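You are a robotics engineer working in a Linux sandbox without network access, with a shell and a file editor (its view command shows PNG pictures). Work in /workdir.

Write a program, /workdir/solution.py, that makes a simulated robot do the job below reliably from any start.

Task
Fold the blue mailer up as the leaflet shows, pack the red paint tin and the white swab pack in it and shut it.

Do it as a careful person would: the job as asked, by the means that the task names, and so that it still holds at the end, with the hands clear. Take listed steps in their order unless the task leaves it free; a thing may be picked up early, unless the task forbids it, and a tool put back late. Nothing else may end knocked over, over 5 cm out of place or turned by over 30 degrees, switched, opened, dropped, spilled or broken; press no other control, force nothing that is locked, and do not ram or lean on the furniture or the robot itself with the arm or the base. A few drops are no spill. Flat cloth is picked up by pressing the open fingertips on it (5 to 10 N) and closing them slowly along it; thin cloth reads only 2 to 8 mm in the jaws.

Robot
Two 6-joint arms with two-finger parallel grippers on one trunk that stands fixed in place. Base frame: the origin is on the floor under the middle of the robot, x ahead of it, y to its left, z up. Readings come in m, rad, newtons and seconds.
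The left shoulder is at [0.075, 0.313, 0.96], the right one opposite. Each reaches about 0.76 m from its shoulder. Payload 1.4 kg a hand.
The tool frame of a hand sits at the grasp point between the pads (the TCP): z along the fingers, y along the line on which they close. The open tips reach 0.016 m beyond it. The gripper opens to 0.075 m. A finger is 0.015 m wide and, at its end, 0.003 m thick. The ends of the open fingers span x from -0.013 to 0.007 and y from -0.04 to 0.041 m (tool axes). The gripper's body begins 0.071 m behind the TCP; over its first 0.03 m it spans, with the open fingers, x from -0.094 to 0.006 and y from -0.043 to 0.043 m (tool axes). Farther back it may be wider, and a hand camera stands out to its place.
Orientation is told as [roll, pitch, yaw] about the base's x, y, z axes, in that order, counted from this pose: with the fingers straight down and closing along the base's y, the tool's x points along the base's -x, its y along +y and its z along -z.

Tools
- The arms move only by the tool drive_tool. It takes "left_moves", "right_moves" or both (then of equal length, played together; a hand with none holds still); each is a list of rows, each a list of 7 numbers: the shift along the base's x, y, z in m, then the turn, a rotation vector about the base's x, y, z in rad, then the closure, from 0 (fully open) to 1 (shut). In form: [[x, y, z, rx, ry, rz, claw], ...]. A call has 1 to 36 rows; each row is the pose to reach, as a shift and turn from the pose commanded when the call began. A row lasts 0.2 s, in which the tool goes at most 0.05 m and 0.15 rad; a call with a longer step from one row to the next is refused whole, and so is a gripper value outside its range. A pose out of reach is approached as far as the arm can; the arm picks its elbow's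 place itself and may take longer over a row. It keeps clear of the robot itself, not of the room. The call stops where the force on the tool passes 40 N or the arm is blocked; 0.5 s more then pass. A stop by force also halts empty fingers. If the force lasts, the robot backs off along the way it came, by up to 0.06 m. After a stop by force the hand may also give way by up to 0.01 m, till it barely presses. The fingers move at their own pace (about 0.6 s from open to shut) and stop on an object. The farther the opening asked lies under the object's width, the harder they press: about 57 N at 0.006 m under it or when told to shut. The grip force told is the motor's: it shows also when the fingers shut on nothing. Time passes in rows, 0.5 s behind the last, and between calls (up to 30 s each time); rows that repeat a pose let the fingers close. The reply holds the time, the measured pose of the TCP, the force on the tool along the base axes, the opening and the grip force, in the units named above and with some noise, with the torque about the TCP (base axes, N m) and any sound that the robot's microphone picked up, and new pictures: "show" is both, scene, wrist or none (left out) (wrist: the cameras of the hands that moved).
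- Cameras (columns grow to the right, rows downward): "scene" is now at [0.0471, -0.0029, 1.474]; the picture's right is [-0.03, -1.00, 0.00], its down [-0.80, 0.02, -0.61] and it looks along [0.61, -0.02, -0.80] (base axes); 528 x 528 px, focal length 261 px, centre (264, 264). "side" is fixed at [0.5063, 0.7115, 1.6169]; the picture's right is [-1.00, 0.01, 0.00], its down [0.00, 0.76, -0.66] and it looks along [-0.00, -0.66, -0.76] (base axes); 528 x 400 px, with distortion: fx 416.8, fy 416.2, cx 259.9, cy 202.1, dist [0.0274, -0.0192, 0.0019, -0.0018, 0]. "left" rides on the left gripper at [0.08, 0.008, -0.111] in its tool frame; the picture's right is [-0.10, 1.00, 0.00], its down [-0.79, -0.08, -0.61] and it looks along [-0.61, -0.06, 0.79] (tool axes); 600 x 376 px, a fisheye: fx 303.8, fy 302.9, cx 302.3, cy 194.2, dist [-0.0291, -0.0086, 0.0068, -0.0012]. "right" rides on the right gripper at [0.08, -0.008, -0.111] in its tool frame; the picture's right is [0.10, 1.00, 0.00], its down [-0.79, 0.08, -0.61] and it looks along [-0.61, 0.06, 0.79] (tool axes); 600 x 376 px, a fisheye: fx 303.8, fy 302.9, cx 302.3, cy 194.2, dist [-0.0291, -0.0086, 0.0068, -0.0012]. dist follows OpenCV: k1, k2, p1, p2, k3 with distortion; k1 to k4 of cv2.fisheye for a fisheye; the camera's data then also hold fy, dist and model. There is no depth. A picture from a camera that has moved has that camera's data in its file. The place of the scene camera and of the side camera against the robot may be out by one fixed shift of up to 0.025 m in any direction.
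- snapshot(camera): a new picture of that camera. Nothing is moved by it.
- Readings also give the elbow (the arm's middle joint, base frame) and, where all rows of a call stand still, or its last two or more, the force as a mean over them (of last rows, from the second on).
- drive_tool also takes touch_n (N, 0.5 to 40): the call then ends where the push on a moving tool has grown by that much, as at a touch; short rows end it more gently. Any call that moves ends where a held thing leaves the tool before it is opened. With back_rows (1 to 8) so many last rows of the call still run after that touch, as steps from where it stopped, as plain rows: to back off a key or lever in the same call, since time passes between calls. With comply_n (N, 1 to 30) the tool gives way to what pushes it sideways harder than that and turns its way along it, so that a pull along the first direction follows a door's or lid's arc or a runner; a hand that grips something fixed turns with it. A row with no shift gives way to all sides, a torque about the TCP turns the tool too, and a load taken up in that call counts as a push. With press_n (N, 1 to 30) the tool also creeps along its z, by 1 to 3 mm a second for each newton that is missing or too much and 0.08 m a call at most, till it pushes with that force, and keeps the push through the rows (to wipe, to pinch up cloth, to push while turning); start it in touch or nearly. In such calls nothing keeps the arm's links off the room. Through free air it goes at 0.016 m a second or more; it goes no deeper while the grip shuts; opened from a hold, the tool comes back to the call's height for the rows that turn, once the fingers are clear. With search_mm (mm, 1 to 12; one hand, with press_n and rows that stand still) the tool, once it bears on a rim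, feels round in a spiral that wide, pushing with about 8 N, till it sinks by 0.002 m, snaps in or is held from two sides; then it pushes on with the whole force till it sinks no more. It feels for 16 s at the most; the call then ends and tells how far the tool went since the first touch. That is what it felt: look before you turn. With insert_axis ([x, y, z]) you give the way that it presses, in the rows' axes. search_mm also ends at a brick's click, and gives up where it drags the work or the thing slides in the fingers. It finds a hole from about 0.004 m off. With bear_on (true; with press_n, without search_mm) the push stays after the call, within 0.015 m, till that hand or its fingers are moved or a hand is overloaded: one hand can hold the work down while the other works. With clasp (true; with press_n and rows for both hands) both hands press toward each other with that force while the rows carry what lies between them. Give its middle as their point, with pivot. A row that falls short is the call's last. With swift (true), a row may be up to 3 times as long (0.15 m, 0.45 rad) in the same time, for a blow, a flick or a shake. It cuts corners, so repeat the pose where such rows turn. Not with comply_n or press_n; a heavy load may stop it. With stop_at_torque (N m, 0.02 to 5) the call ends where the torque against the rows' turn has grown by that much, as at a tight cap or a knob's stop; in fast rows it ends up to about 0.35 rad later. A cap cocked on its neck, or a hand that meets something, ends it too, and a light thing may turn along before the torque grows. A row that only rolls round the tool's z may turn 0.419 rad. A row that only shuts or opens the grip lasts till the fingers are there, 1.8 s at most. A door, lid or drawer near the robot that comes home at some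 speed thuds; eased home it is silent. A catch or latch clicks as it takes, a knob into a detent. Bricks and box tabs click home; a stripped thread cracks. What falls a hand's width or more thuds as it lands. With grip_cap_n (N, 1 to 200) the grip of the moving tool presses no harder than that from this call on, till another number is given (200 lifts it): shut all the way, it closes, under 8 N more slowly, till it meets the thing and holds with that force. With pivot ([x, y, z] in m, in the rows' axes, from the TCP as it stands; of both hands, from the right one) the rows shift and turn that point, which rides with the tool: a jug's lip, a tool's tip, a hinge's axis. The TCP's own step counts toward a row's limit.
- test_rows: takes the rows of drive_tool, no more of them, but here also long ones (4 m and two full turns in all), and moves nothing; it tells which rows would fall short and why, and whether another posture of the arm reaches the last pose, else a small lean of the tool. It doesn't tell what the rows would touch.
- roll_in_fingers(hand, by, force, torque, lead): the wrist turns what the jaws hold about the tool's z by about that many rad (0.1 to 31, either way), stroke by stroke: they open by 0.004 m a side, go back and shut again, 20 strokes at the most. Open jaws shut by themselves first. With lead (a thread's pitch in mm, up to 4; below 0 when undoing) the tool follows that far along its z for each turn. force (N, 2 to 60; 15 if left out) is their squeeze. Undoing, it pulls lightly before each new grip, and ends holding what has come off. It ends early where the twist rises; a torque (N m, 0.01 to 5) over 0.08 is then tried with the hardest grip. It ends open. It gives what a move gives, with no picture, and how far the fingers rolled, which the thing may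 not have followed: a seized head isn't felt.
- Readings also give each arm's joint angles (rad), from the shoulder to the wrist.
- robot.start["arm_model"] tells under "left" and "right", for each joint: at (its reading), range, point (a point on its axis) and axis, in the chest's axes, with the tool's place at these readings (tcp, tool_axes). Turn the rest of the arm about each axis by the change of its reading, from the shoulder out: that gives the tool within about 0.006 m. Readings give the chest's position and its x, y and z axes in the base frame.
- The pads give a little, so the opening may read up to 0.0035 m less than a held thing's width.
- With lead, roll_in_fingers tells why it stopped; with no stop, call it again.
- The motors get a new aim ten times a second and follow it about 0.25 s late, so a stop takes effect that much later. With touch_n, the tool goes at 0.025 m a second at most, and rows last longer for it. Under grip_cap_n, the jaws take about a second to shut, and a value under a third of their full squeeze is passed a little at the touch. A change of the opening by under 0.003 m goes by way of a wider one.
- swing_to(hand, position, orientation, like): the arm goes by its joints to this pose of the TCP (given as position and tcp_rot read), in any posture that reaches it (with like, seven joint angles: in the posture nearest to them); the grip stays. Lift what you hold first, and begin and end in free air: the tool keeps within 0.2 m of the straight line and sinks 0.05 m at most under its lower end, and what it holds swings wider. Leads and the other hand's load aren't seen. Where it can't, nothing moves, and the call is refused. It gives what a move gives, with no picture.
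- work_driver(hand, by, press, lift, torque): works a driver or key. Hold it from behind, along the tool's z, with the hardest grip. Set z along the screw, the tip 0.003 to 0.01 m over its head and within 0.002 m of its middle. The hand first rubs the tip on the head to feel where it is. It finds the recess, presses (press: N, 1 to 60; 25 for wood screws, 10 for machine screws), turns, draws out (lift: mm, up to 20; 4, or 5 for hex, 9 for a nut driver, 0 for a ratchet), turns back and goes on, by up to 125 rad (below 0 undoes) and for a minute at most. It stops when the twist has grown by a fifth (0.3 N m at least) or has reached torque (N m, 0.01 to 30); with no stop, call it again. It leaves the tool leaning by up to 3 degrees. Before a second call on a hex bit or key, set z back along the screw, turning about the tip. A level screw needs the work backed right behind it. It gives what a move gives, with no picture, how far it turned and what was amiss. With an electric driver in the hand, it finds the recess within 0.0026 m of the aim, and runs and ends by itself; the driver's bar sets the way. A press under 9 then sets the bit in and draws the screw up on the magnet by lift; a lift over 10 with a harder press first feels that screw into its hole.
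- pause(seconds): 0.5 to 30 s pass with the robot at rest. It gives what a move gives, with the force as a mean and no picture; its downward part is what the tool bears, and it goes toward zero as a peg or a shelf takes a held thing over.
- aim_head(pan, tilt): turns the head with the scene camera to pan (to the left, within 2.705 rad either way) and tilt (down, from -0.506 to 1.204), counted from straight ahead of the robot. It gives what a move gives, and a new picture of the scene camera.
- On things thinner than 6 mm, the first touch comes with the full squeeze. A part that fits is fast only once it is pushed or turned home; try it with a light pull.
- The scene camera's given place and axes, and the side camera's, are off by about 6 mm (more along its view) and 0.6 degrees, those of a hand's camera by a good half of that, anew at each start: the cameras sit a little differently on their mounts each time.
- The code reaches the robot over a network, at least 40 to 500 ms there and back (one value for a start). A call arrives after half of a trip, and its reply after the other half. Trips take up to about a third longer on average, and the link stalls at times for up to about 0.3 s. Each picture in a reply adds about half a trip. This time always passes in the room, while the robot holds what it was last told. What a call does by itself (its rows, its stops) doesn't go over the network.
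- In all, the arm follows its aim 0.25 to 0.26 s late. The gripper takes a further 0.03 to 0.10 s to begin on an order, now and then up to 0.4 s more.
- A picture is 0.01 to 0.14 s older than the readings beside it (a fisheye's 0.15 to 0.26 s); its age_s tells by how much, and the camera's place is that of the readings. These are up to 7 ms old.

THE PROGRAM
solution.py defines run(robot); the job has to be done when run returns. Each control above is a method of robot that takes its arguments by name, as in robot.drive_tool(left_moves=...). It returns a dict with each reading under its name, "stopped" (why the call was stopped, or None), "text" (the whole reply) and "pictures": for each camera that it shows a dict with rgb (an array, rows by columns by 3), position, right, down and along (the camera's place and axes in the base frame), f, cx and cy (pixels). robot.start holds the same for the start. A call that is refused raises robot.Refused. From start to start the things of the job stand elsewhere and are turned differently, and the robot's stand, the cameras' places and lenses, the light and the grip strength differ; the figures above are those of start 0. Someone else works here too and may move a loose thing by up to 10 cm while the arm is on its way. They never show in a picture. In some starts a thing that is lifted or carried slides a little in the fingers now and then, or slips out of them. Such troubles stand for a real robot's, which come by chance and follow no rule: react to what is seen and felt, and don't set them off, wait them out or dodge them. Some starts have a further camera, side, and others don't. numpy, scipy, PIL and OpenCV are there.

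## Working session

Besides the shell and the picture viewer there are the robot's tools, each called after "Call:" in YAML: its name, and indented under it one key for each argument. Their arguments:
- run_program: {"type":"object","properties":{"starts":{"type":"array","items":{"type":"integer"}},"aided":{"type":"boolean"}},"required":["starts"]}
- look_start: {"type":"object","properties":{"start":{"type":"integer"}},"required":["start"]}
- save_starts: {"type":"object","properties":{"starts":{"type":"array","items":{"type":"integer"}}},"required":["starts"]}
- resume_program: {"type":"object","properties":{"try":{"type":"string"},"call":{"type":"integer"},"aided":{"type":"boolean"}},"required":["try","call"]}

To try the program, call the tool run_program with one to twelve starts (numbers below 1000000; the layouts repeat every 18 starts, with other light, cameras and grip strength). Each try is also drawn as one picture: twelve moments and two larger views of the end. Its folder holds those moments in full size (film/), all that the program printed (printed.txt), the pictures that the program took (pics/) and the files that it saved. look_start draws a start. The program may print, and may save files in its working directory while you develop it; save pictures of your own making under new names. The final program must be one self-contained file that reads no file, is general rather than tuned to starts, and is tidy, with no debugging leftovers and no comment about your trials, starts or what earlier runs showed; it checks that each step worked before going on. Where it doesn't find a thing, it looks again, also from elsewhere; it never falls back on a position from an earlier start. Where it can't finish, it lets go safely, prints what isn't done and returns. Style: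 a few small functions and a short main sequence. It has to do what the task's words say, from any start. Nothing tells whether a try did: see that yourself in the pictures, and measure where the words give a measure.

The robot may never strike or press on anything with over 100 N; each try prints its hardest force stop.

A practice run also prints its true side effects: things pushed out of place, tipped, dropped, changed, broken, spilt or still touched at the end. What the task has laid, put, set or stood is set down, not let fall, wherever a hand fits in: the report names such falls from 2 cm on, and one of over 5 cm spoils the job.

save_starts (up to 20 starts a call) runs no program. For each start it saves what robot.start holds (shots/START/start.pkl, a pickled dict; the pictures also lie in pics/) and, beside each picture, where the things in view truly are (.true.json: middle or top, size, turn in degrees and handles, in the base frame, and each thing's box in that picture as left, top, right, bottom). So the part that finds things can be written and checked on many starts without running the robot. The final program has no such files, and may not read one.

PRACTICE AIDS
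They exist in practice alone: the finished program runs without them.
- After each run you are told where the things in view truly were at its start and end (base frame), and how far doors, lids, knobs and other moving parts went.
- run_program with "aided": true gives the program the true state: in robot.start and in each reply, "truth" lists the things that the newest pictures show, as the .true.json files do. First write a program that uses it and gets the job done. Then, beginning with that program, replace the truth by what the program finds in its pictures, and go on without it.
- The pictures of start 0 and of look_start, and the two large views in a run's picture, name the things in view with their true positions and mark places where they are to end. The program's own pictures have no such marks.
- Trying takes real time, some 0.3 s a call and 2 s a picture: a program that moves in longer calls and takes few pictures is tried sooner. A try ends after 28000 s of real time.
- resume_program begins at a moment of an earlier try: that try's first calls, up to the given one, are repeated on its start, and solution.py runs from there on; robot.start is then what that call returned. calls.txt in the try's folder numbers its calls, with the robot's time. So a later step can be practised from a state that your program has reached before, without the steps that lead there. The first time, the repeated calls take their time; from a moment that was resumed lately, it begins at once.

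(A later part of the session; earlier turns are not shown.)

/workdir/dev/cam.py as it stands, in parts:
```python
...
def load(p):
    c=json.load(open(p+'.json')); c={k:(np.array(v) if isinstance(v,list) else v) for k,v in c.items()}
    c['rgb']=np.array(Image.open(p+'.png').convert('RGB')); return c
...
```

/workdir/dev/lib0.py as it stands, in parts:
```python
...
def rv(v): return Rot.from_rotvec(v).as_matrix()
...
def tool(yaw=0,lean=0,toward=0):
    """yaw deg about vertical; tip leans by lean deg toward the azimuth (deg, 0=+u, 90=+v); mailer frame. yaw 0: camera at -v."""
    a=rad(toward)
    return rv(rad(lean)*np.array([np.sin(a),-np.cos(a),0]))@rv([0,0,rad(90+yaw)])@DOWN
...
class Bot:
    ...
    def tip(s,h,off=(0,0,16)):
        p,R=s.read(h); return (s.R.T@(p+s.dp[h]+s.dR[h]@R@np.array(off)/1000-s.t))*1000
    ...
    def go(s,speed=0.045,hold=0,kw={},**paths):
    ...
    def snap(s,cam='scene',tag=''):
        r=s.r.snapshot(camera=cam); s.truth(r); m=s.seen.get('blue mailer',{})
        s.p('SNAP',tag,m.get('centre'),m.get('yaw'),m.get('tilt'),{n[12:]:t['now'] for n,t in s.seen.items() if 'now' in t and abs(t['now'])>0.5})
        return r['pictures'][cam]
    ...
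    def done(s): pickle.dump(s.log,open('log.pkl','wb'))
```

Call:
resume_program:
  try: "011_start10"
  call: 25
  aided: true

```text
start 10: the program ran to its end; ended at 59 s after 18 calls; force stops 0; side effects: kit box is still touched; picture: runs/014_start10/film.png
truly, at the start (base frame, m): blue mailer middle [0.344, -0.004, 0.741], turned -76.0 degrees; red paint tin middle [0.382, 0.308, 0.749], turned 156.0 degrees; blue mailer inside top [0.348, -0.003, 0.743], turned -76.0 degrees; white swab pack middle [0.27, -0.332, 0.75], turned -10.0 degrees; blue mailer right wall top middle [0.385, -0.166, 0.741], turned to 0.0 degrees (shut 90.0, open 0.0); blue mailer right inner wall middle [0.394, -0.2, 0.741], turned to 0.0 degrees (shut 90.0, open 0.0); blue mailer right outer wall middle [0.376, -0.131, 0.741], turned to -0.0 degrees (shut 90.0, open 0.0); blue mailer right front ear middle [0.287, -0.144, 0.741], turned to -0.0 degrees (shut 90.0, open 0.0); blue mailer right back ear middle [0.461, -0.1, 0.741], turned to 0.0 degrees (shut 90.0, open 0.0); blue mailer left front ear middle [0.227, 0.091, 0.741], turned to -0.0 degrees (shut 90.0, open 0.0); blue mailer left outer wall middle [0.312, 0.123, 0.741], turned to -0.0 degrees (shut 90.0, open 0.0); blue mailer left wall top middle [0.303, 0.157, 0.741], turned to 0.0 degrees (shut 90.0, open 0.0); blue mailer front wall middle [0.256, -0.027, 0.741], turned to 0.0 degrees (shut 90.0, open 0.0); blue mailer left inner wall middle [0.294, 0.192, 0.741], turned to 0.0 degrees (shut 90.0, open 0.0); blue mailer left back ear middle [0.402, 0.135, 0.741], turned to 0.0 degrees (shut 90.0, open 0.0); blue mailer back wall middle [0.433, 0.018, 0.741], turned to -0.0 degrees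 (shut 90.0, open 0.0)
truly, at the end (base frame, m): blue mailer middle [0.344, -0.005, 0.741], turned -76.0 degrees; red paint tin middle [0.382, 0.308, 0.749], turned 156.0 degrees; blue mailer inside top [0.348, -0.004, 0.743], turned -76.0 degrees; white swab pack middle [0.27, -0.332, 0.75], turned -10.0 degrees; blue mailer right wall top middle [0.385, -0.166, 0.742], turned to -0.4 degrees (shut 90.0, open 0.0); blue mailer right outer wall middle [0.376, -0.131, 0.742], turned to 0.7 degrees (shut 90.0, open 0.0); blue mailer right inner wall middle [0.394, -0.2, 0.742], turned to -0.3 degrees (shut 90.0, open 0.0); blue mailer back wall middle [0.433, 0.018, 0.741], turned to 0.0 degrees (shut 90.0, open 0.0); blue mailer front wall middle [0.256, -0.027, 0.742], turned to 0.0 degrees (shut 90.0, open 0.0); blue mailer right front ear middle [0.287, -0.144, 0.742], turned to 0.0 degrees (shut 90.0, open 0.0); blue mailer left outer wall middle [0.312, 0.122, 0.741], turned to 0.0 degrees (shut 90.0, open 0.0); blue mailer right back ear middle [0.461, -0.1, 0.742], turned to 0.0 degrees (shut 90.0, open 0.0); blue mailer left back ear middle [0.401, 0.135, 0.741], turned to 0.0 degrees (shut 90.0, open 0.0); blue mailer left front ear middle [0.227, 0.091, 0.742], turned to 0.0 degrees (shut 90.0, open 0.0); blue mailer left wall top middle [0.303, 0.157, 0.742], turned to -0.0 degrees (shut 90.0, open 0.0); blue mailer left inner wall middle [0.294, 0.191, 0.742], turned to -0.0 degrees (shut 90.0, open 0.0)
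truly, parts that move: blue mailer right wall top turns from 90 (shut) to 0 (open) degrees: 0 at the start, -0.4 to 11.3 on the way, -0.4 at the end; blue mailer right inner wall turns from 90 (shut) to 0 (open) degrees: 0 at the start, -0.3 to 11.2 on the way, -0.3 at the end; blue mailer right outer wall turns from 90 (shut) to 0 (open) degrees: -0 at the start, -0 to 3.6 on the way, 0.7 at the end; blue mailer right front ear turns from 90 (shut) to 0 (open) degrees: -0 at the start, -0 to -0 on the way, 0 at the end; blue mailer right back ear turns from 90 (shut) to 0 (open) degrees: 0 at the start, 0 to 0 on the way, 0 at the end; blue mailer left front ear turns from 90 (shut) to 0 (open) degrees: -0 at the start, -0 to -0 on the way, 0 at the end; blue mailer left outer wall turns from 90 (shut) to 0 (open) degrees: -0 at the start, -0 to -0 on the way, 0 at the end; blue mailer left wall top turns from 90 (shut) to 0 (open) degrees: 0 at the start, 0 to 0 on the way, -0 at the end
```

```bash
cd /workdir; cat $(ls -d runs/* | tail -1)/out.txt; python3 dev/mon.py last 5 0.6 right@-9:
```

```text
[222.6   9.   18. ]
t=36.4 right tip [204.1   1.6  14.5] lag [32.3 -1.3 -7.5] F [6.6 1.4 0.4] w 0.031
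[219.5   9.2  17.6]
SNAP rolled [0.344, -0.005, 0.741] -76.0 0 {'right inner wall': 11.2, 'right wall top': 11.3}
t=39.9 right tip [175.3  -8.2  36.9] lag [0.7 0.3 0.2] F [-1.1 -1.   1.7] w 0.0305
[188.8   0.1  29.5]
SNAP ramp [0.344, -0.005, 0.741] -76.0 0 {'right outer wall': 0.8}
t=42.1 right tip [169.7   0.8  38.6] lag [ 0.8 -1.5 -2.4] F [ 1.3  1.9 -1.5] w 0.0305
[183.6   9.   31.9]
SNAP (200, 22) [0.344, -0.005, 0.741] -76.0 0 {'right outer wall': 0.8}
t=44.8 right tip [139.9   1.3  37.2] lag [ 0.6 -1.5 -2.4] F [ 1.5  3.1 -2.1] w 0.0305
[153.8   9.6  30.6]
SNAP (170, 20) [0.344, -0.005, 0.741] -76.0 0 {'right outer wall': 0.8}
t=47.6 right tip [110.1   2.2  39. ] lag [ 0.8 -1.4 -3.4] F [ 0.9  1.6 -1.6] w 0.0305
[124.1  10.5  32.5]
SNAP (140, 22) [0.344, -0.005, 0.741] -76.0 0 {'right outer wall': 0.8}
t=50.2 right tip [94.9  2.7 49.7] lag [ 0.7 -1.4 -3.5] F [ 0.7  2.1 -1.2] w 0.0305
[108.8  11.1  43.2]
SNAP (125, 32) [0.344, -0.005, 0.741] -76.0 0 {'right outer wall': 0.8}
t=52.7 right tip [74.5  3.5 61.2] lag [ 0.5 -1.3 -3.1] F [1.2 2.3 0.6] w 0.0305
[88.5 11.8 54.8]
SNAP (105, 42) [0.344, -0.005, 0.741] -76.0 0 {'right outer wall': 0.8}
t=55.2 right tip [54.5  2.6 63.7] lag [ 0.9 -2.9 -4.5] F [ 0.4  1.7 -0.6] w 0.0305
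[68.5 10.9 57.3]
SNAP (85, 45) [0.344, -0.005, 0.741] -76.0 0 {'right outer wall': 0.7}
t=58.3 right tip [145.1   2.8  28.4] lag [-0.2  1.1  0.8] F [-1.8 -1.8  1.4] w 0.0305
SNAP released [0.344, -0.005, 0.741] -76.0 0 {'right outer wall': 0.7}
```

View /workdir/pics/a.png

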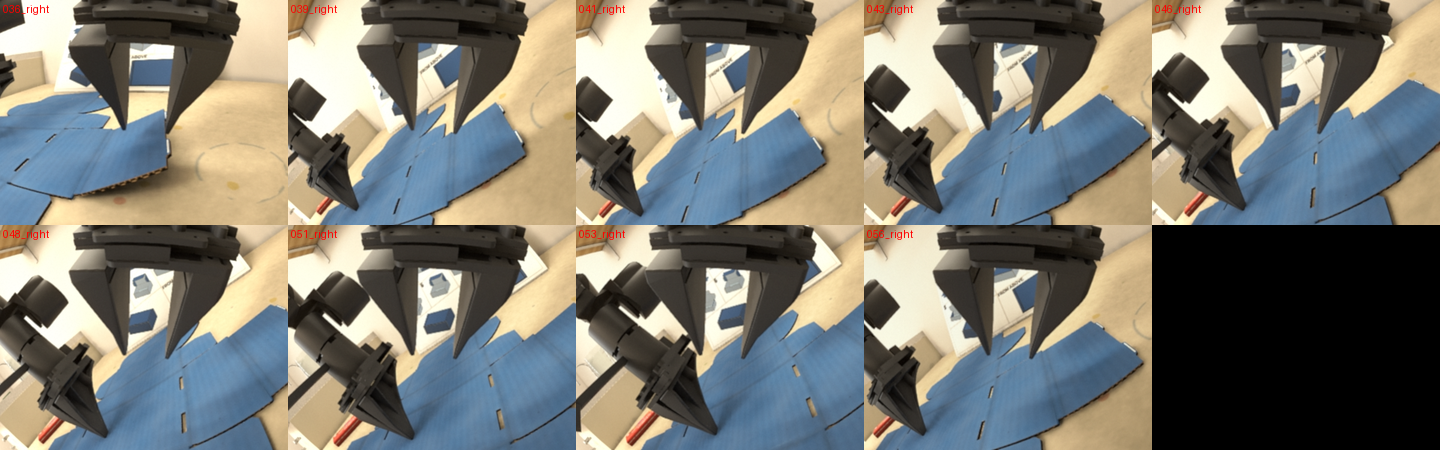

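```bash
cd /workdir; ls; ls dev runs start0 start0/pics; cat dev/lib0.py
```

```text
dev
pics
runs
shots
solution.py
start0
dev:
build0.py
cam.py
e1.py
e2.py
fit0.py
kin.py
lib0.py
mon.py
stiff.py

runs:
002_start0
003_start0
004_start13
005_start13
006_start13
007_start13
008_start13
009_start13
010_start10
011_start10
012_start10
013_start10
014_start10

start0:
pics

start0/pics:
000_left.json
000_left.png
000_right.json
000_right.png
000_scene.json
000_scene.png
000_side.json
000_side.png
import numpy as np, pickle, cv2
from scipy.spatial.transform import Rotation as Rot
from scipy.optimize import least_squares
from scipy.ndimage import map_coordinates
np.set_printoptions(precision=1,suppress=True,linewidth=200)
DOWN=np.diag([-1.,1,-1]); HANDS=('left','right'); rad=np.radians
def rv(v): return Rot.from_rotvec(v).as_matrix()
def logR(R): return Rot.from_matrix(R).as_rotvec()
def rpy2R(o): return Rot.from_euler('xyz',o).as_matrix()@DOWN
def project(c,P):
    d=np.asarray(P,float)-c['position']
    x,y,z=d@c['right'],d@c['down'],d@c['along']
    m=c.get('model')
    if m=='fisheye':
        r=np.hypot(x,y)+1e-12; t=np.arctan2(r,z); k=c['dist']; t2=t*t
        s=t*(1+t2*(k[0]+t2*(k[1]+t2*(k[2]+t2*k[3]))))/r; a,b=x*s,y*s
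    else: a,b=x/z,y/z
    return np.stack([c['cx']+c['f']*a,c['cy']+c.get('fy',c['f'])*b],-1)
half=[(11,-123),(95,-123),(95,-120),(124,-119),(148,-108),(148,-65),(144,-61),(100,-60),(163,-60),(163,-56.5),(233,-53.5),(233,53.5),(163,56.5),(163,60),(100,60),(144,61),(148,65),(148,108),(124,120),(95,121.5),(90,126),(105,131.5),(118,143),(130,158),(142,177),(142,215),(87,231),(87,239),(82,239),(82,280),(77,291),(66,296),(0,296)]
def samples():
    P=np.array(half+[(-u,v) for u,v in half[::-1]],float)/1000; pts=[];nr=[]
    for a,b in zip(P,np.roll(P,-1,0)):
        L=np.linalg.norm(b-a)
        if L<0.012 or abs(abs(a[1]+b[1])/2-0.0605)<0.001 or a[0]*b[0]<0: continue
        t=(b-a)/L
        for s in np.arange(0.004,L-0.003,0.004): pts.append(a+s*t); nr.append([t[1],-t[0]])
    z=np.zeros((len(pts),1)); return np.hstack([pts,z+0.001]),np.hstack([nr,z]),P
def fitcam(c,t,R):
    im=c['rgb'].astype(float); blue=(im[...,2]-im[...,0])/(im.sum(2)+30); lum=im.sum(2)/3
    pts,nr,_=samples()
    def W(x,P): return (P@R.T+t-c['position'])@rv(x[:3]).T+c['position']+x[3:]
    x=np.zeros(6)
    for rad in (25,15,8,4,3,3):
        q=project(c,W(x,pts)); n=project(c,W(x,pts+0.002*nr))-q
        tg=project(c,W(x,pts+0.002*np.cross(nr,[0,0,1])))-q; tg/=np.linalg.norm(tg,axis=1)[:,None]
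        n-=tg*(n*tg).sum(1)[:,None]; n/=np.linalg.norm(n,axis=1)[:,None]
        s=np.arange(-rad-3,rad+3.01,0.25); S=q[:,None]+s[None,:,None]*n[:,None]
        f=lambda I: map_coordinates(I,[S[...,1],S[...,0]],order=1,cval=0)
        B,L,Rd=f(blue),f(lum),f(im[...,0])
        g=(Rd[:,16:-8]-Rd[:,8:-16])*(B[:,:-24]>0.08)*(B[:,24:]<0)*(L[:,24:]>70)
        k=g.argmax(1); ok=g.max(1)>10; tgt=q+s[12:-12][k][:,None]*n
        r=least_squares(lambda x:((project(c,W(x,pts[ok]))-tgt[ok])*n[ok]).sum(1),x,loss='cauchy',f_scale=max(0.5,rad/6)); x=r.x
    Q=rv(x[:3]).T
    return Q,c['position']-Q@x[3:],ok.sum(),np.median(np.abs(r.fun))
def tool(yaw=0,lean=0,toward=0):
    """yaw deg about vertical; tip leans by lean deg toward the azimuth (deg, 0=+u, 90=+v); mailer frame. yaw 0: camera at -v."""
    a=rad(toward)
    return rv(rad(lean)*np.array([np.sin(a),-np.cos(a),0]))@rv([0,0,rad(90+yaw)])@DOWN
ARM={'left': {'at': [-0.69324, 0.42359, 0.0, 1.41616, 1.29032, 1.58197, -0.68818], 'range': [[-2.58309, 3.01942], [-1.53589, 2.05949], [0.0, 0.0], [0.03491, 3.05433], [-1.53589, 1.53589], [0.03491, 3.10669], [-2.05949, 2.05949]], 'point': [[0.06, 0.3, -0.0409], [0.0754, 0.3128, 0.0], [0.0754, 0.3128, 0.0], [0.1589, 0.3821, 0.2407], [0.3528, 0.5432, 0.2334], [0.3838, 0.569, 0.1599], [0.3535, 0.5444, 0.1241]], 'axis': [[0.0, 0.0, -1.0], [-0.639, 0.7692, 0.0], [0.0, 0.0, 0.0], [-0.639, 0.7692, 0.0], [-0.639, 0.7692, 0.0], [0.7691, 0.639, 0.0115], [-0.0017, -0.016, 0.9999]], 'slides': [False, False, False, False, False, False, False], 'tcp': [0.3097, 0.5462, -0.0069], 'tool_axes': [[-1.0, -0.0052, -0.0018], [-0.0052, 0.9999, 0.016], [0.0017, 0.016, -0.9999]]}, 'right': {'at': [-0.5126, 0.10681, 0.0, 1.83696, 1.2034, 1.5865, -0.50789], 'range': [[-2.58309, 3.01942], [-1.53589, 2.05949], [0.0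, 0.0], [0.03491, 3.05433], [-1.53589, 1.53589], [0.03491, 3.10669], [-2.05949, 2.05949]], 'point': [[0.06, -0.3, -0.0409], [0.0774, -0.3098, 0.0], [0.0774, -0.3098, 0.0], [0.102, -0.3236, 0.2625], [0.3198, -0.4462, 0.2291], [0.3539, -0.4654, 0.1549], [0.319, -0.4464, 0.1198]], 'axis': [[0.0, 0.0, 1.0], [0.4904, 0.8715, 0.0], [0.0, 0.0, 0.0], [0.4904, 0.8715, 0.0], [0.4904, 0.8715, 0.0], [-0.8715, 0.4904, 0.0054], [-0.0124, -0.0111, -0.9999]], 'slides': [False, False, False, False, False, False, False], 'tcp': [0.2734, -0.4477, -0.0106], 'tool_axes': [[-0.9999, 0.0048, 0.0124], [0.0046, 0.9999, -0.0111], [-0.0124, -0.0111, -0.9999]]}}
class Kin:
    def __init__(s,m,chest=(0,0,0.96)):
        k=[0,1,3,4,5,6]
        s.at=np.array(m['at'])[k]; s.rng=np.array(m['range'])[k]
        s.pt=np.array(m['point'])[k]+chest; s.ax=np.array(m['axis'])[k]; s.ax/=np.linalg.norm(s.ax,axis=1)[:,None]
        s.tcp=np.array(m['tcp'])+chest; s.R=Rot.from_matrix(np.array(m['tool_axes']).T).as_matrix()
    def fk(s,q):
        R=np.eye(3); t=np.zeros(3); pts=[]; axs=[]
        for a,p,d in zip(s.ax,s.pt,q-s.at):
            pts.append(R@p+t); axs.append(R@a)
            K=np.array([[0,-a[2],a[1]],[a[2],0,-a[0]],[-a[1],a[0],0]]); r=np.eye(3)+np.sin(d)*K+(1-np.cos(d))*K@K
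            t=t+R@(p-r@p); R=R@r
        return R@s.tcp+t,R@s.R,np.array(pts),np.array(axs)
    def ik(s,p,R,q=None,n=60,clip=True):
        q=s.at.copy() if q is None else np.array(q,float)
        for i in range(n):
            t,Q,pts,axs=s.fk(q)
            e=np.r_[p-t,0.2*Rot.from_matrix(R@Q.T).as_rotvec()]
            if np.linalg.norm(e)<1e-5: break
            J=np.vstack([np.cross(axs,t-pts).T,0.2*axs.T])
            d=np.linalg.solve(J.T@J+1e-5*np.eye(6),J.T@e); d*=min(1,0.4/np.abs(d).max())
            q=q+d
            if clip: q=np.clip(q,s.rng[:,0],s.rng[:,1])
        return q,np.linalg.norm(e)
    def margin(s,q): return np.minimum(q-s.rng[:,0],s.rng[:,1]-q)
KP=np.array([65,65,65,15,10,10.])
class Bot:
    def __init__(s,robot):
        s.r=robot; s.last=robot.start; s.log=[]; s.out=open('out.txt','w'); s.th={}
        s.cmd={h:[np.array(s.last[h+'_position']),rpy2R(s.last[h+'_tcp_rot']),1-s.last[h+'_width']/0.075] for h in HANDS}
        for h in HANDS: s.cmd[h][2]=float(np.clip(s.cmd[h][2],0,1))
        s.dp={h:np.zeros(3) for h in HANDS}; s.dR={h:np.eye(3) for h in HANDS}
        s.truth(robot.start); s.states={}
        s.K={h:Kin(ARM[h]) for h in HANDS}
        if 'STATE' in globals(): s.__dict__.update(pickle.loads(STATE))
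        else: s.setbox()
    def save(s):
        s.states[round(s.last['time'],1)]=pickle.dumps({k:getattr(s,k) for k in ('cmd','dp','dR','t','R','th')})
        pickle.dump(s.states,open('states.pkl','wb'))
    def p(s,*a): print(*a,file=s.out,flush=True)
    def truth(s,r):
        t=r.get('truth') or []
        s.seen={x['name']:x for x in (t['things'] if isinstance(t,dict) else t)}; s.th.update(s.seen)
    def setbox(s):
        m=s.th['blue mailer']; s.t=np.array([*m['centre'][:2],0.74]); s.R=rv([0,0,rad(m['yaw'])])
    def read(s,h): return np.array(s.last[h+'_position']),rpy2R(s.last[h+'_tcp_rot'])
    def tip(s,h,off=(0,0,16)):
        p,R=s.read(h); return (s.R.T@(p+s.dp[h]+s.dR[h]@R@np.array(off)/1000-s.t))*1000
    def pose(s,h,tip,R,off=(0,0,16)):
        Rw=s.R@R; p=s.t+s.R@np.array(tip)/1000-Rw@np.array(off)/1000
        return p-s.dp[h],s.dR[h].T@Rw
    def q(s,h): return np.array(s.last[h+'_joint angles'])[[0,1,3,4,5,6]]
    def loaded(s,h,p,R,F):
        K=s.K[h]; q,e=K.ik(p,R,s.q(h)); t,Q,pts,axs=K.fk(q); tip=t+Q[:,2]*0.016
        return K.fk(q+np.cross(axs,tip-pts)@(s.R@np.array(F,float))/KP)[:2]
    def touch(s,h,tip,R,g,off=(0,0,16),n=3):
        tip=np.array(tip,float); s.go(**{h:[(tip+[0,0,14],R,g,off)]})
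        s.go(speed=0.005,kw=dict(touch_n=n),**{h:[(tip-[0,0,16],R,g,off)]}); return s.tip(h,off)
    def bear(s,h,F): s.go(**{h:[dict(raw=s.loaded(h,*s.read(h),F))]})
    def go(s,speed=0.045,hold=0,kw={},**paths):
        rows={}
        for h,path in paths.items():
            cur=s.cmd[h]; L=[]
            for w in path:
                if isinstance(w,dict): (p,R),g=w['raw'],cur[2]
                else:
                    p,R=s.pose(h,w[0],w[1],*w[3:4]) if w[0] is not None else cur[:2]; g=w[2]
                    if len(w)>4: p,R=s.loaded(h,p,R,w[4])
                d=logR(R@cur[1].T); n=int(max(1,np.ceil(np.linalg.norm(p-cur[0])/speed),np.ceil(np.linalg.norm(d)/0.14)))
                for k in range(1,n+1): L.append([cur[0]+(p-cur[0])*k/n,rv(d*k/n)@cur[1],cur[2]+(g-cur[2])*k/n])
                cur=L[-1]
            rows[h]=L
        N=max(map(len,rows.values()))+hold
        for h in rows: rows[h]+=[rows[h][-1]]*(N-len(rows[h]))
        for i in range(0,N,36):
            a={h+'_moves':[[*map(float,p-s.cmd[h][0]),*map(float,logR(R@s.cmd[h][1].T)),float(np.clip(g,0,1))] for p,R,g in L[i:i+36]] for h,L in rows.items()}
            r=s.last=s.r.drive_tool(**a,**kw)
            for h,L in rows.items(): s.cmd[h]=list(L[i:i+36][-1])
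            s.log.append((r,{h:list(s.cmd[h]) for h in HANDS}))
            for h in rows:
                s.p(f"t={r['time']:.1f}",h,'tip',s.tip(h),'lag',s.R.T@(s.read(h)[0]-s.cmd[h][0])*1000,'F',s.R.T@np.array(r[h+'_contact_force']),'w',r[h+'_width'])
            extra=[l for l in r['text'].split('\n') if not l.startswith(('left_','right_','time','chest','head','stops so far','left joints','right joints','stopped in'))]
            if extra or r['stopped']: s.p('   >>',(r['stopped'] or '')[:200],extra)
            if r['stopped'] or 'out of reach' in r['text']:
                for h in HANDS if r['stopped'] else rows: s.cmd[h][:2]=s.read(h)
                break
        s.save()
        return r
    def snap(s,cam='scene',tag=''):
        r=s.r.snapshot(camera=cam); s.truth(r); m=s.seen.get('blue mailer',{})
        s.p('SNAP',tag,m.get('centre'),m.get('yaw'),m.get('tilt'),{n[12:]:t['now'] for n,t in s.seen.items() if 'now' in t and abs(t['now'])>0.5})
        return r['pictures'][cam]
    def calib(s,h):
        s.last=s.r.pause(seconds=0.5); c=s.snap(h); Q,pos,n,e=fitcam(c,s.t,s.R); p,R=s.read(h)
        s.dR[h]=Q; s.dp[h]=Q@(p-c['position'])+pos-p; s.p('calib',h,np.degrees(logR(Q)),s.dp[h]*1000,n,round(e,2))
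    def done(s): pickle.dump(s.log,open('log.pkl','wb'))
```

```bash
cd /workdir; cat dev/e2.py; cat dev/build0.py; cat dev/mon.py; cat dev/cam.py
```

```text
def run(robot):
    b=Bot(robot); L,R='left','right'
    g=0.6; sg=np.sign(tool()[:,1]@[1,0,0]); off=(-9,15*sg,16)
    T=lambda lean,roll: rv([0,rad(lean),0])@rv([rad(roll),0,0])@tool()
    p=b.tip(R,off); b.p(p); v=p[1]
    W=lambda u,z,lean,roll,F:((u,v,z),T(lean,roll),g,off,F)
    b.go(right=[W(222.5,17,8,r,(-7,0,2)) for r in range(5,36,5)]); b.p(b.tip(R,off)); b.snap(R,'rolled')
    b.go(right=[W(222.5,17,l,35,(-7,0,2)) for l in range(12,41,4)]); b.p(b.tip(R,off)); b.snap(R,'ramp')
    for u,z in ((200,22),(170,20),(140,22),(125,32),(105,42),(85,45)):
        b.go(speed=0.006,right=[W(u,z,40,35,(-3,0,3))]); b.p(b.tip(R,off)); b.snap(R,(u,z))
    b.go(speed=0.015,right=[W(105,42,40,35,(0,0,0)),W(160,22,40,35,(0,0,0))]); b.snap(R,'released')
    b.done()
import sys,pickle,glob
src=open('/workdir/dev/lib0.py').read()
if len(sys.argv)>2:
    d=glob.glob(f'/workdir/runs/{sys.argv[2]}*')[0]; st=pickle.load(open(d+'/states.pkl','rb')); t=float(sys.argv[3]); k=min(st,key=lambda x:abs(x-t))
    src+=f'\nSTATE={st[k]!r}\n'
    print(d,k,[l for l in open(d+'/calls.txt') if abs(float(l.split()[1])-k)<0.11])
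open('/workdir/solution.py','w').write(src+open(f'/workdir/dev/{sys.argv[1]}.py').read())
#!/usr/bin/env python3
# usage: mon.py RUN cols scale names...   (names: prefix of pics, or 'all', or cam name, or a:b index slice with cam)
import sys,glob,os
from PIL import Image, ImageDraw
run=sys.argv[1]
run=sorted(glob.glob('/workdir/runs/*'))[-1] if run=='last' else glob.glob(f'/workdir/runs/{run}*')[0]
cols=int(sys.argv[2]); sc=float(sys.argv[3]); fs=[]
allf=[f for f in sorted(glob.glob(run+'/pics/*.png')) if not os.path.basename(f).startswith('000')]
for a in sys.argv[4:]:
    if a=='list': print(' '.join(os.path.basename(f)[:-4] for f in allf)); sys.exit()
    if '@' in a:
        cam,sl=a.split('@'); L=[f for f in allf if cam in os.path.basename(f)]; fs+=eval(f'L[{sl}]') if ':' in sl else [L[int(i)] for i in sl.split(',')]
    else: fs+=[f for f in allf if a=='all' or a in os.path.basename(f)]
ims=[]
for f in fs:
    im=Image.open(f).convert('RGB'); n=os.path.basename(f)[:-4]
    if 'left' in n or 'right' in n: im=im.rotate(180).crop((60,0,540,376))
    elif 'scene' in n: im=im.crop((124,130,404,350)).resize((480,376),Image.LANCZOS)
    else: im=im.crop((120,90,440,340)).resize((480,376),Image.LANCZOS)
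    im=im.resize((int(480*sc),int(376*sc)),Image.LANCZOS); ImageDraw.Draw(im).text((3,3),n,fill=(255,0,0)); ims.append(im)
w,h=ims[0].size; W=Image.new('RGB',(w*min(cols,len(ims)),h*((len(ims)+cols-1)//cols)))
for i,im in enumerate(ims): W.paste(im,(w*(i%cols),h*(i//cols)))
W.save('/workdir/pics/a.png')
import numpy as np, json, cv2
from PIL import Image
def load(p):
    c=json.load(open(p+'.json')); c={k:(np.array(v) if isinstance(v,list) else v) for k,v in c.items()}
    c['rgb']=np.array(Image.open(p+'.png').convert('RGB')); return c
def project(c,P):
    d=np.asarray(P,float)-c['position']
    x,y,z=d@c['right'],d@c['down'],d@c['along']
    m=c.get('model')
    if m=='fisheye':
        r=np.hypot(x,y)+1e-12; t=np.arctan2(r,z); k=c['dist']; t2=t*t
        s=t*(1+t2*(k[0]+t2*(k[1]+t2*(k[2]+t2*k[3]))))/r; a,b=x*s,y*s
    else:
        a,b=x/z,y/z
        if m=='radial':
            k=c['dist']; r2=a*a+b*b; g=1+k[0]*r2+k[1]*r2*r2+k[4]*r2**3
            a,b=a*g+2*k[2]*a*b+k[3]*(r2+2*a*a), b*g+k[2]*(r2+2*b*b)+2*k[3]*a*b
    return np.stack([c['cx']+c['f']*a,c['cy']+c.get('fy',c['f'])*b],-1)
def rectify(c,centre,yaw,ur=(-0.26,0.26),vr=(-0.15,0.32),res=0.0005,z=0.742):
    a=np.radians(yaw); U=np.array([np.cos(a),np.sin(a),0]); V=np.array([-np.sin(a),np.cos(a),0])
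    u,v=np.meshgrid(np.arange(ur[0],ur[1],res),np.arange(vr[1],vr[0],-res))
    P=np.array([centre[0],centre[1],z])+u[...,None]*U+v[...,None]*V
    q=project(c,P).astype(np.float32)
    return cv2.remap(c['rgb'],q[...,0],q[...,1],cv2.INTER_CUBIC)
```

View /workdir/start0/pics/000_scene.png

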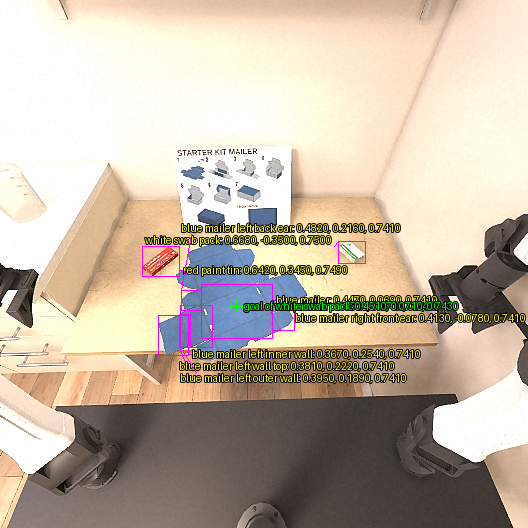

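```bash
cd /workdir; python3 - <<'E'
import json,glob
for i in range(18):
    t=json.load(open(f'shots/{i}/pics/000_scene.true.json')) if glob.glob(f'shots/{i}/pics/000_scene.true.json') else None
    if t is None: print(glob.glob(f'shots/{i}/*')); break
    T=t['things'] if isinstance(t,dict) else t
    d={x['name']:x for x in T}
    print(i,[(n[:5],d[n]['centre'][:2],d[n].get('yaw')) for n in ('blue mailer','red paint tin','white swab pack') if n in d])
E
cat dev/e1.py; cat runs/011*/out.txt | cut -c1-170 | head -40; nproc
```

```text
0 [('blue ', [0.447, 0.069], -67.0), ('red p', [0.642, 0.345], -39.0), ('white', [0.668, -0.35], 31.0)]
1 [('blue ', [0.432, -0.026], -100.0), ('red p', [0.636, 0.208], -156.0), ('white', [0.397, -0.401], -31.0)]
2 [('blue ', [0.433, 0.067], -72.0), ('red p', [0.683, 0.327], 3.0), ('white', [0.563, -0.296], -104.0)]
3 [('blue ', [0.437, 0.057], -86.0), ('red p', [0.528, 0.406], 172.0), ('white', [0.572, -0.282], 108.0)]
4 [('blue ', [0.381, -0.094], -108.0), ('red p', [0.504, 0.193], -19.0), ('white', [0.539, -0.479], 26.0)]
5 [('blue ', [0.426, -0.192], -102.0), ('red p', [0.59, 0.192], -26.0), ('white', [0.512, -0.47], -49.0)]
6 [('blue ', [0.393, 0.061], -81.0), ('red p', [0.438, 0.381], 3.0), ('white', [0.311, -0.238], 136.0)]
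7 [('blue ', [0.33, -0.05], -125.0), ('red p', [0.36, 0.312], -61.0), ('white', [0.571, -0.321], -64.0)]
8 [('blue ', [0.309, 0.053], -67.0), ('red p', [0.378, 0.376], 141.0), ('white', [0.307, -0.279], 136.0)]
9 [('blue ', [0.291, 0.026], -127.0), ('red p', [0.37, 0.338], 151.0), ('white', [0.255, -0.275], 14.0)]
10 [('blue ', [0.344, -0.004], -76.0), ('red p', [0.382, 0.308], 156.0), ('white', [0.27, -0.332], -10.0)]
11 [('blue ', [0.296, -0.025], -75.0), ('red p', [0.351, 0.33], -66.0), ('white', [0.414, -0.356], 127.0)]
12 [('blue ', [0.438, -0.028], -88.0), ('red p', [0.34, 0.253], -107.0), ('white', [0.574, -0.423], -169.0)]
13 [('blue ', [0.439, -0.055], -84.0), ('red p', [0.586, 0.311], -91.0), ('white', [0.619, -0.37], -122.0)]
14 [('blue ', [0.465, -0.042], -116.0), ('red p', [0.669, 0.195], 139.0), ('white', [0.633, -0.44], -149.0)]
15 [('blue ', [0.284, -0.054], -54.0), ('red p', [0.442, 0.273], -134.0), ('white', [0.258, -0.412], -158.0)]
16 [('blue ', [0.321, -0.111], -84.0), ('red p', [0.44, 0.133], 76.0), ('white', [0.331, -0.417], -56.0)]
17 [('blue ', [0.404, -0.054], -72.0), ('red p', [0.49, 0.293], 42.0), ('white', [0.534, -0.421], 75.0)]
def run(robot):
    b=Bot(robot); L,R='left','right'
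    TL=tool(0,20,0); TR=tool(90,30,90)
    b.go(left=[((-120,0,200),TL,0),((-120,0,90),TL,0)],right=[((200,-100,200),tool(45,20,90),0)])
    b.calib(L)
    b.go(left=[((-130,0,20),TL,1)])
    for z in (10,5,0,-5,-10,-15): b.go(left=[((-130,0,z),TL,1)],hold=2)
    b.go(right=[((50,-110,80),TR,0)]); b.calib(R)
    b.go(right=[((50,-140,20),TR,1)])
    for z in (10,5,0,-4): b.go(right=[((50,-140,z),TR,1)],hold=2)
    for v in (-130,-124,-119,-115): b.go(right=[((50,v,-4),TR,1)],hold=2)
    b.snap(R,'pushed')
    b.go(speed=0.005,right=[((50,-112,10),TR,1),((50,-105,25),TR,1)]); b.snap(R,'lifted')
    def arc(a,r=45): return ((50,-59-r*np.cos(rad(a))-3*np.sin(rad(a)),1+r*np.sin(rad(a))-3*np.cos(rad(a))),TR,1)
    prev=30
    for a in (60,90,120,145):
        b.go(speed=0.01,right=[arc(x) for x in range(max(30,prev-30),a+1,15)],hold=2); b.snap(R,f'at {a}')
        b.go(speed=0.01,right=[arc(x) for x in range(a,max(15,a-70),-15)]); b.snap(R,f'released {a}'); prev=a-30
    b.last=robot.pause(seconds=10); b.snap(R,'10 s later'); b.snap('scene')
    b.done()
t=17.6 left tip [-21.7   3.4  -7.4] lag [40.4 15.  39.2] F [ 2.1  0.2 15.4] w 0.0
-0.7868575809206746
t=20.0 right tip [210.3   1.    2.6] lag [8.2 2.5 3.6] F [ 2.3 -0.7  1.9] w 0.0306
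[225.1   1.    0. ]
t=22.0 right tip [209.    0.7   2.9] lag [27.   3.4  0.4] F [5.2 0.6 1.7] w 0.0309
[223.7   0.8   0.3]
SNAP pushed [0.344, -0.005, 0.741] -76.0 0 {}
t=24.2 right tip [209.1   0.3   3.5] lag [28.   1.5 -8. ] F [ 6.   2.8 -1.7] w 0.031
[223.9   0.4   0.9]
SNAP 2 [0.344, -0.005, 0.741] -76.0 0 {}
t=26.1 right tip [209.    0.    3.9] lag [ 27.9   1.2 -10.6] F [ 7.   0.8 -2.3] w 0.031
[223.8   0.1   1.3]
SNAP 5 [0.344, -0.005, 0.741] -76.0 0 {}
t=28.0 right tip [208.7  -0.2   6.7] lag [ 27.7   0.9 -10.8] F [ 6.1  0.6 -1.4] w 0.031
[223.5  -0.1   4.1]
SNAP 8 [0.344, -0.005, 0.741] -76.0 0 {'right outer wall': 1.6}
t=30.1 right tip [208.7   0.1  10.6] lag [ 27.6   1.3 -11. ] F [ 5.4  0.2 -2.5] w 0.0309
[223.5   0.2   8. ]
SNAP 12 [0.344, -0.005, 0.741] -76.0 0 {'right inner wall': 0.9, 'right wall top': 1.1, 'right outer wall': 2.1}
t=32.1 right tip [208.5   0.2  14.8] lag [ 27.4   1.3 -10.8] F [ 5.9  1.2 -0.3] w 0.0309
[223.3   0.3  12.2]
SNAP 16 [0.344, -0.005, 0.741] -76.0 0 {'right inner wall': 2.1, 'right wall top': 2.4, 'right outer wall': 2.8}
t=34.1 right tip [207.9   0.1  20.7] lag [ 26.8   1.3 -10.9] F [ 4.1 -2.1 -0.2] w 0.0309
[222.7   0.2  18.1]
SNAP 22 [0.344, -0.005, 0.741] -76.0 0 {'right inner wall': 3.7, 'right wall top': 4.1, 'right outer wall': 3.9}
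2
```

```bash
cd /workdir; cat > dev/e3.py <<'E'
def run(robot):
    b=Bot(robot); L,R='left','right'
    g=0.6; sg=np.sign(tool()[:,1]@[1,0,0]); off=(-9,15*sg,16)
    T=lambda lean,roll: rv([0,rad(lean),0])@rv([rad(roll),0,0])@tool()
    p=b.tip(R,off); b.p(p); v=p[1]
    W=lambda u,z,F:((u,v,z),T(8,35),g,off,F)
    for u,z,F in ((220,26,(-8,0,2)),(214,36,(-8,0,2)),(205,46,(-7,0,1)),(190,56,(-6,0,1)),(170,62,(-6,0,0)),(150,62,(-6,0,0)),(125,62,(-6,0,0)),(105,62,(-6,0,0))):
        b.go(speed=0.005,right=[W(u,z,F)]); b.p(b.tip(R,off)); b.snap(R,(u,z))
    b.go(speed=0.015,right=[W(220,62,(0,0,0))]); b.snap(R,'released')
    b.done()
E
python3 dev/build0.py e3 014 36.4; cat runs/014*/out.txt | cut -c1-200 | head
```

```text
/workdir/runs/014_start10 36.4 ['26 36.4 s drive_tool\n']
[222.6   9.   18. ]
t=36.4 right tip [204.1   1.6  14.5] lag [32.3 -1.3 -7.5] F [6.6 1.4 0.4] w 0.031
[219.5   9.2  17.6]
SNAP rolled [0.344, -0.005, 0.741] -76.0 0 {'right inner wall': 11.2, 'right wall top': 11.3}
t=39.9 right tip [175.3  -8.2  36.9] lag [0.7 0.3 0.2] F [-1.1 -1.   1.7] w 0.0305
[188.8   0.1  29.5]
SNAP ramp [0.344, -0.005, 0.741] -76.0 0 {'right outer wall': 0.8}
t=42.1 right tip [169.7   0.8  38.6] lag [ 0.8 -1.5 -2.4] F [ 1.3  1.9 -1.5] w 0.0305
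[183.6   9.   31.9]
SNAP (200, 22) [0.344, -0.005, 0.741] -76.0 0 {'right outer wall': 0.8}
```

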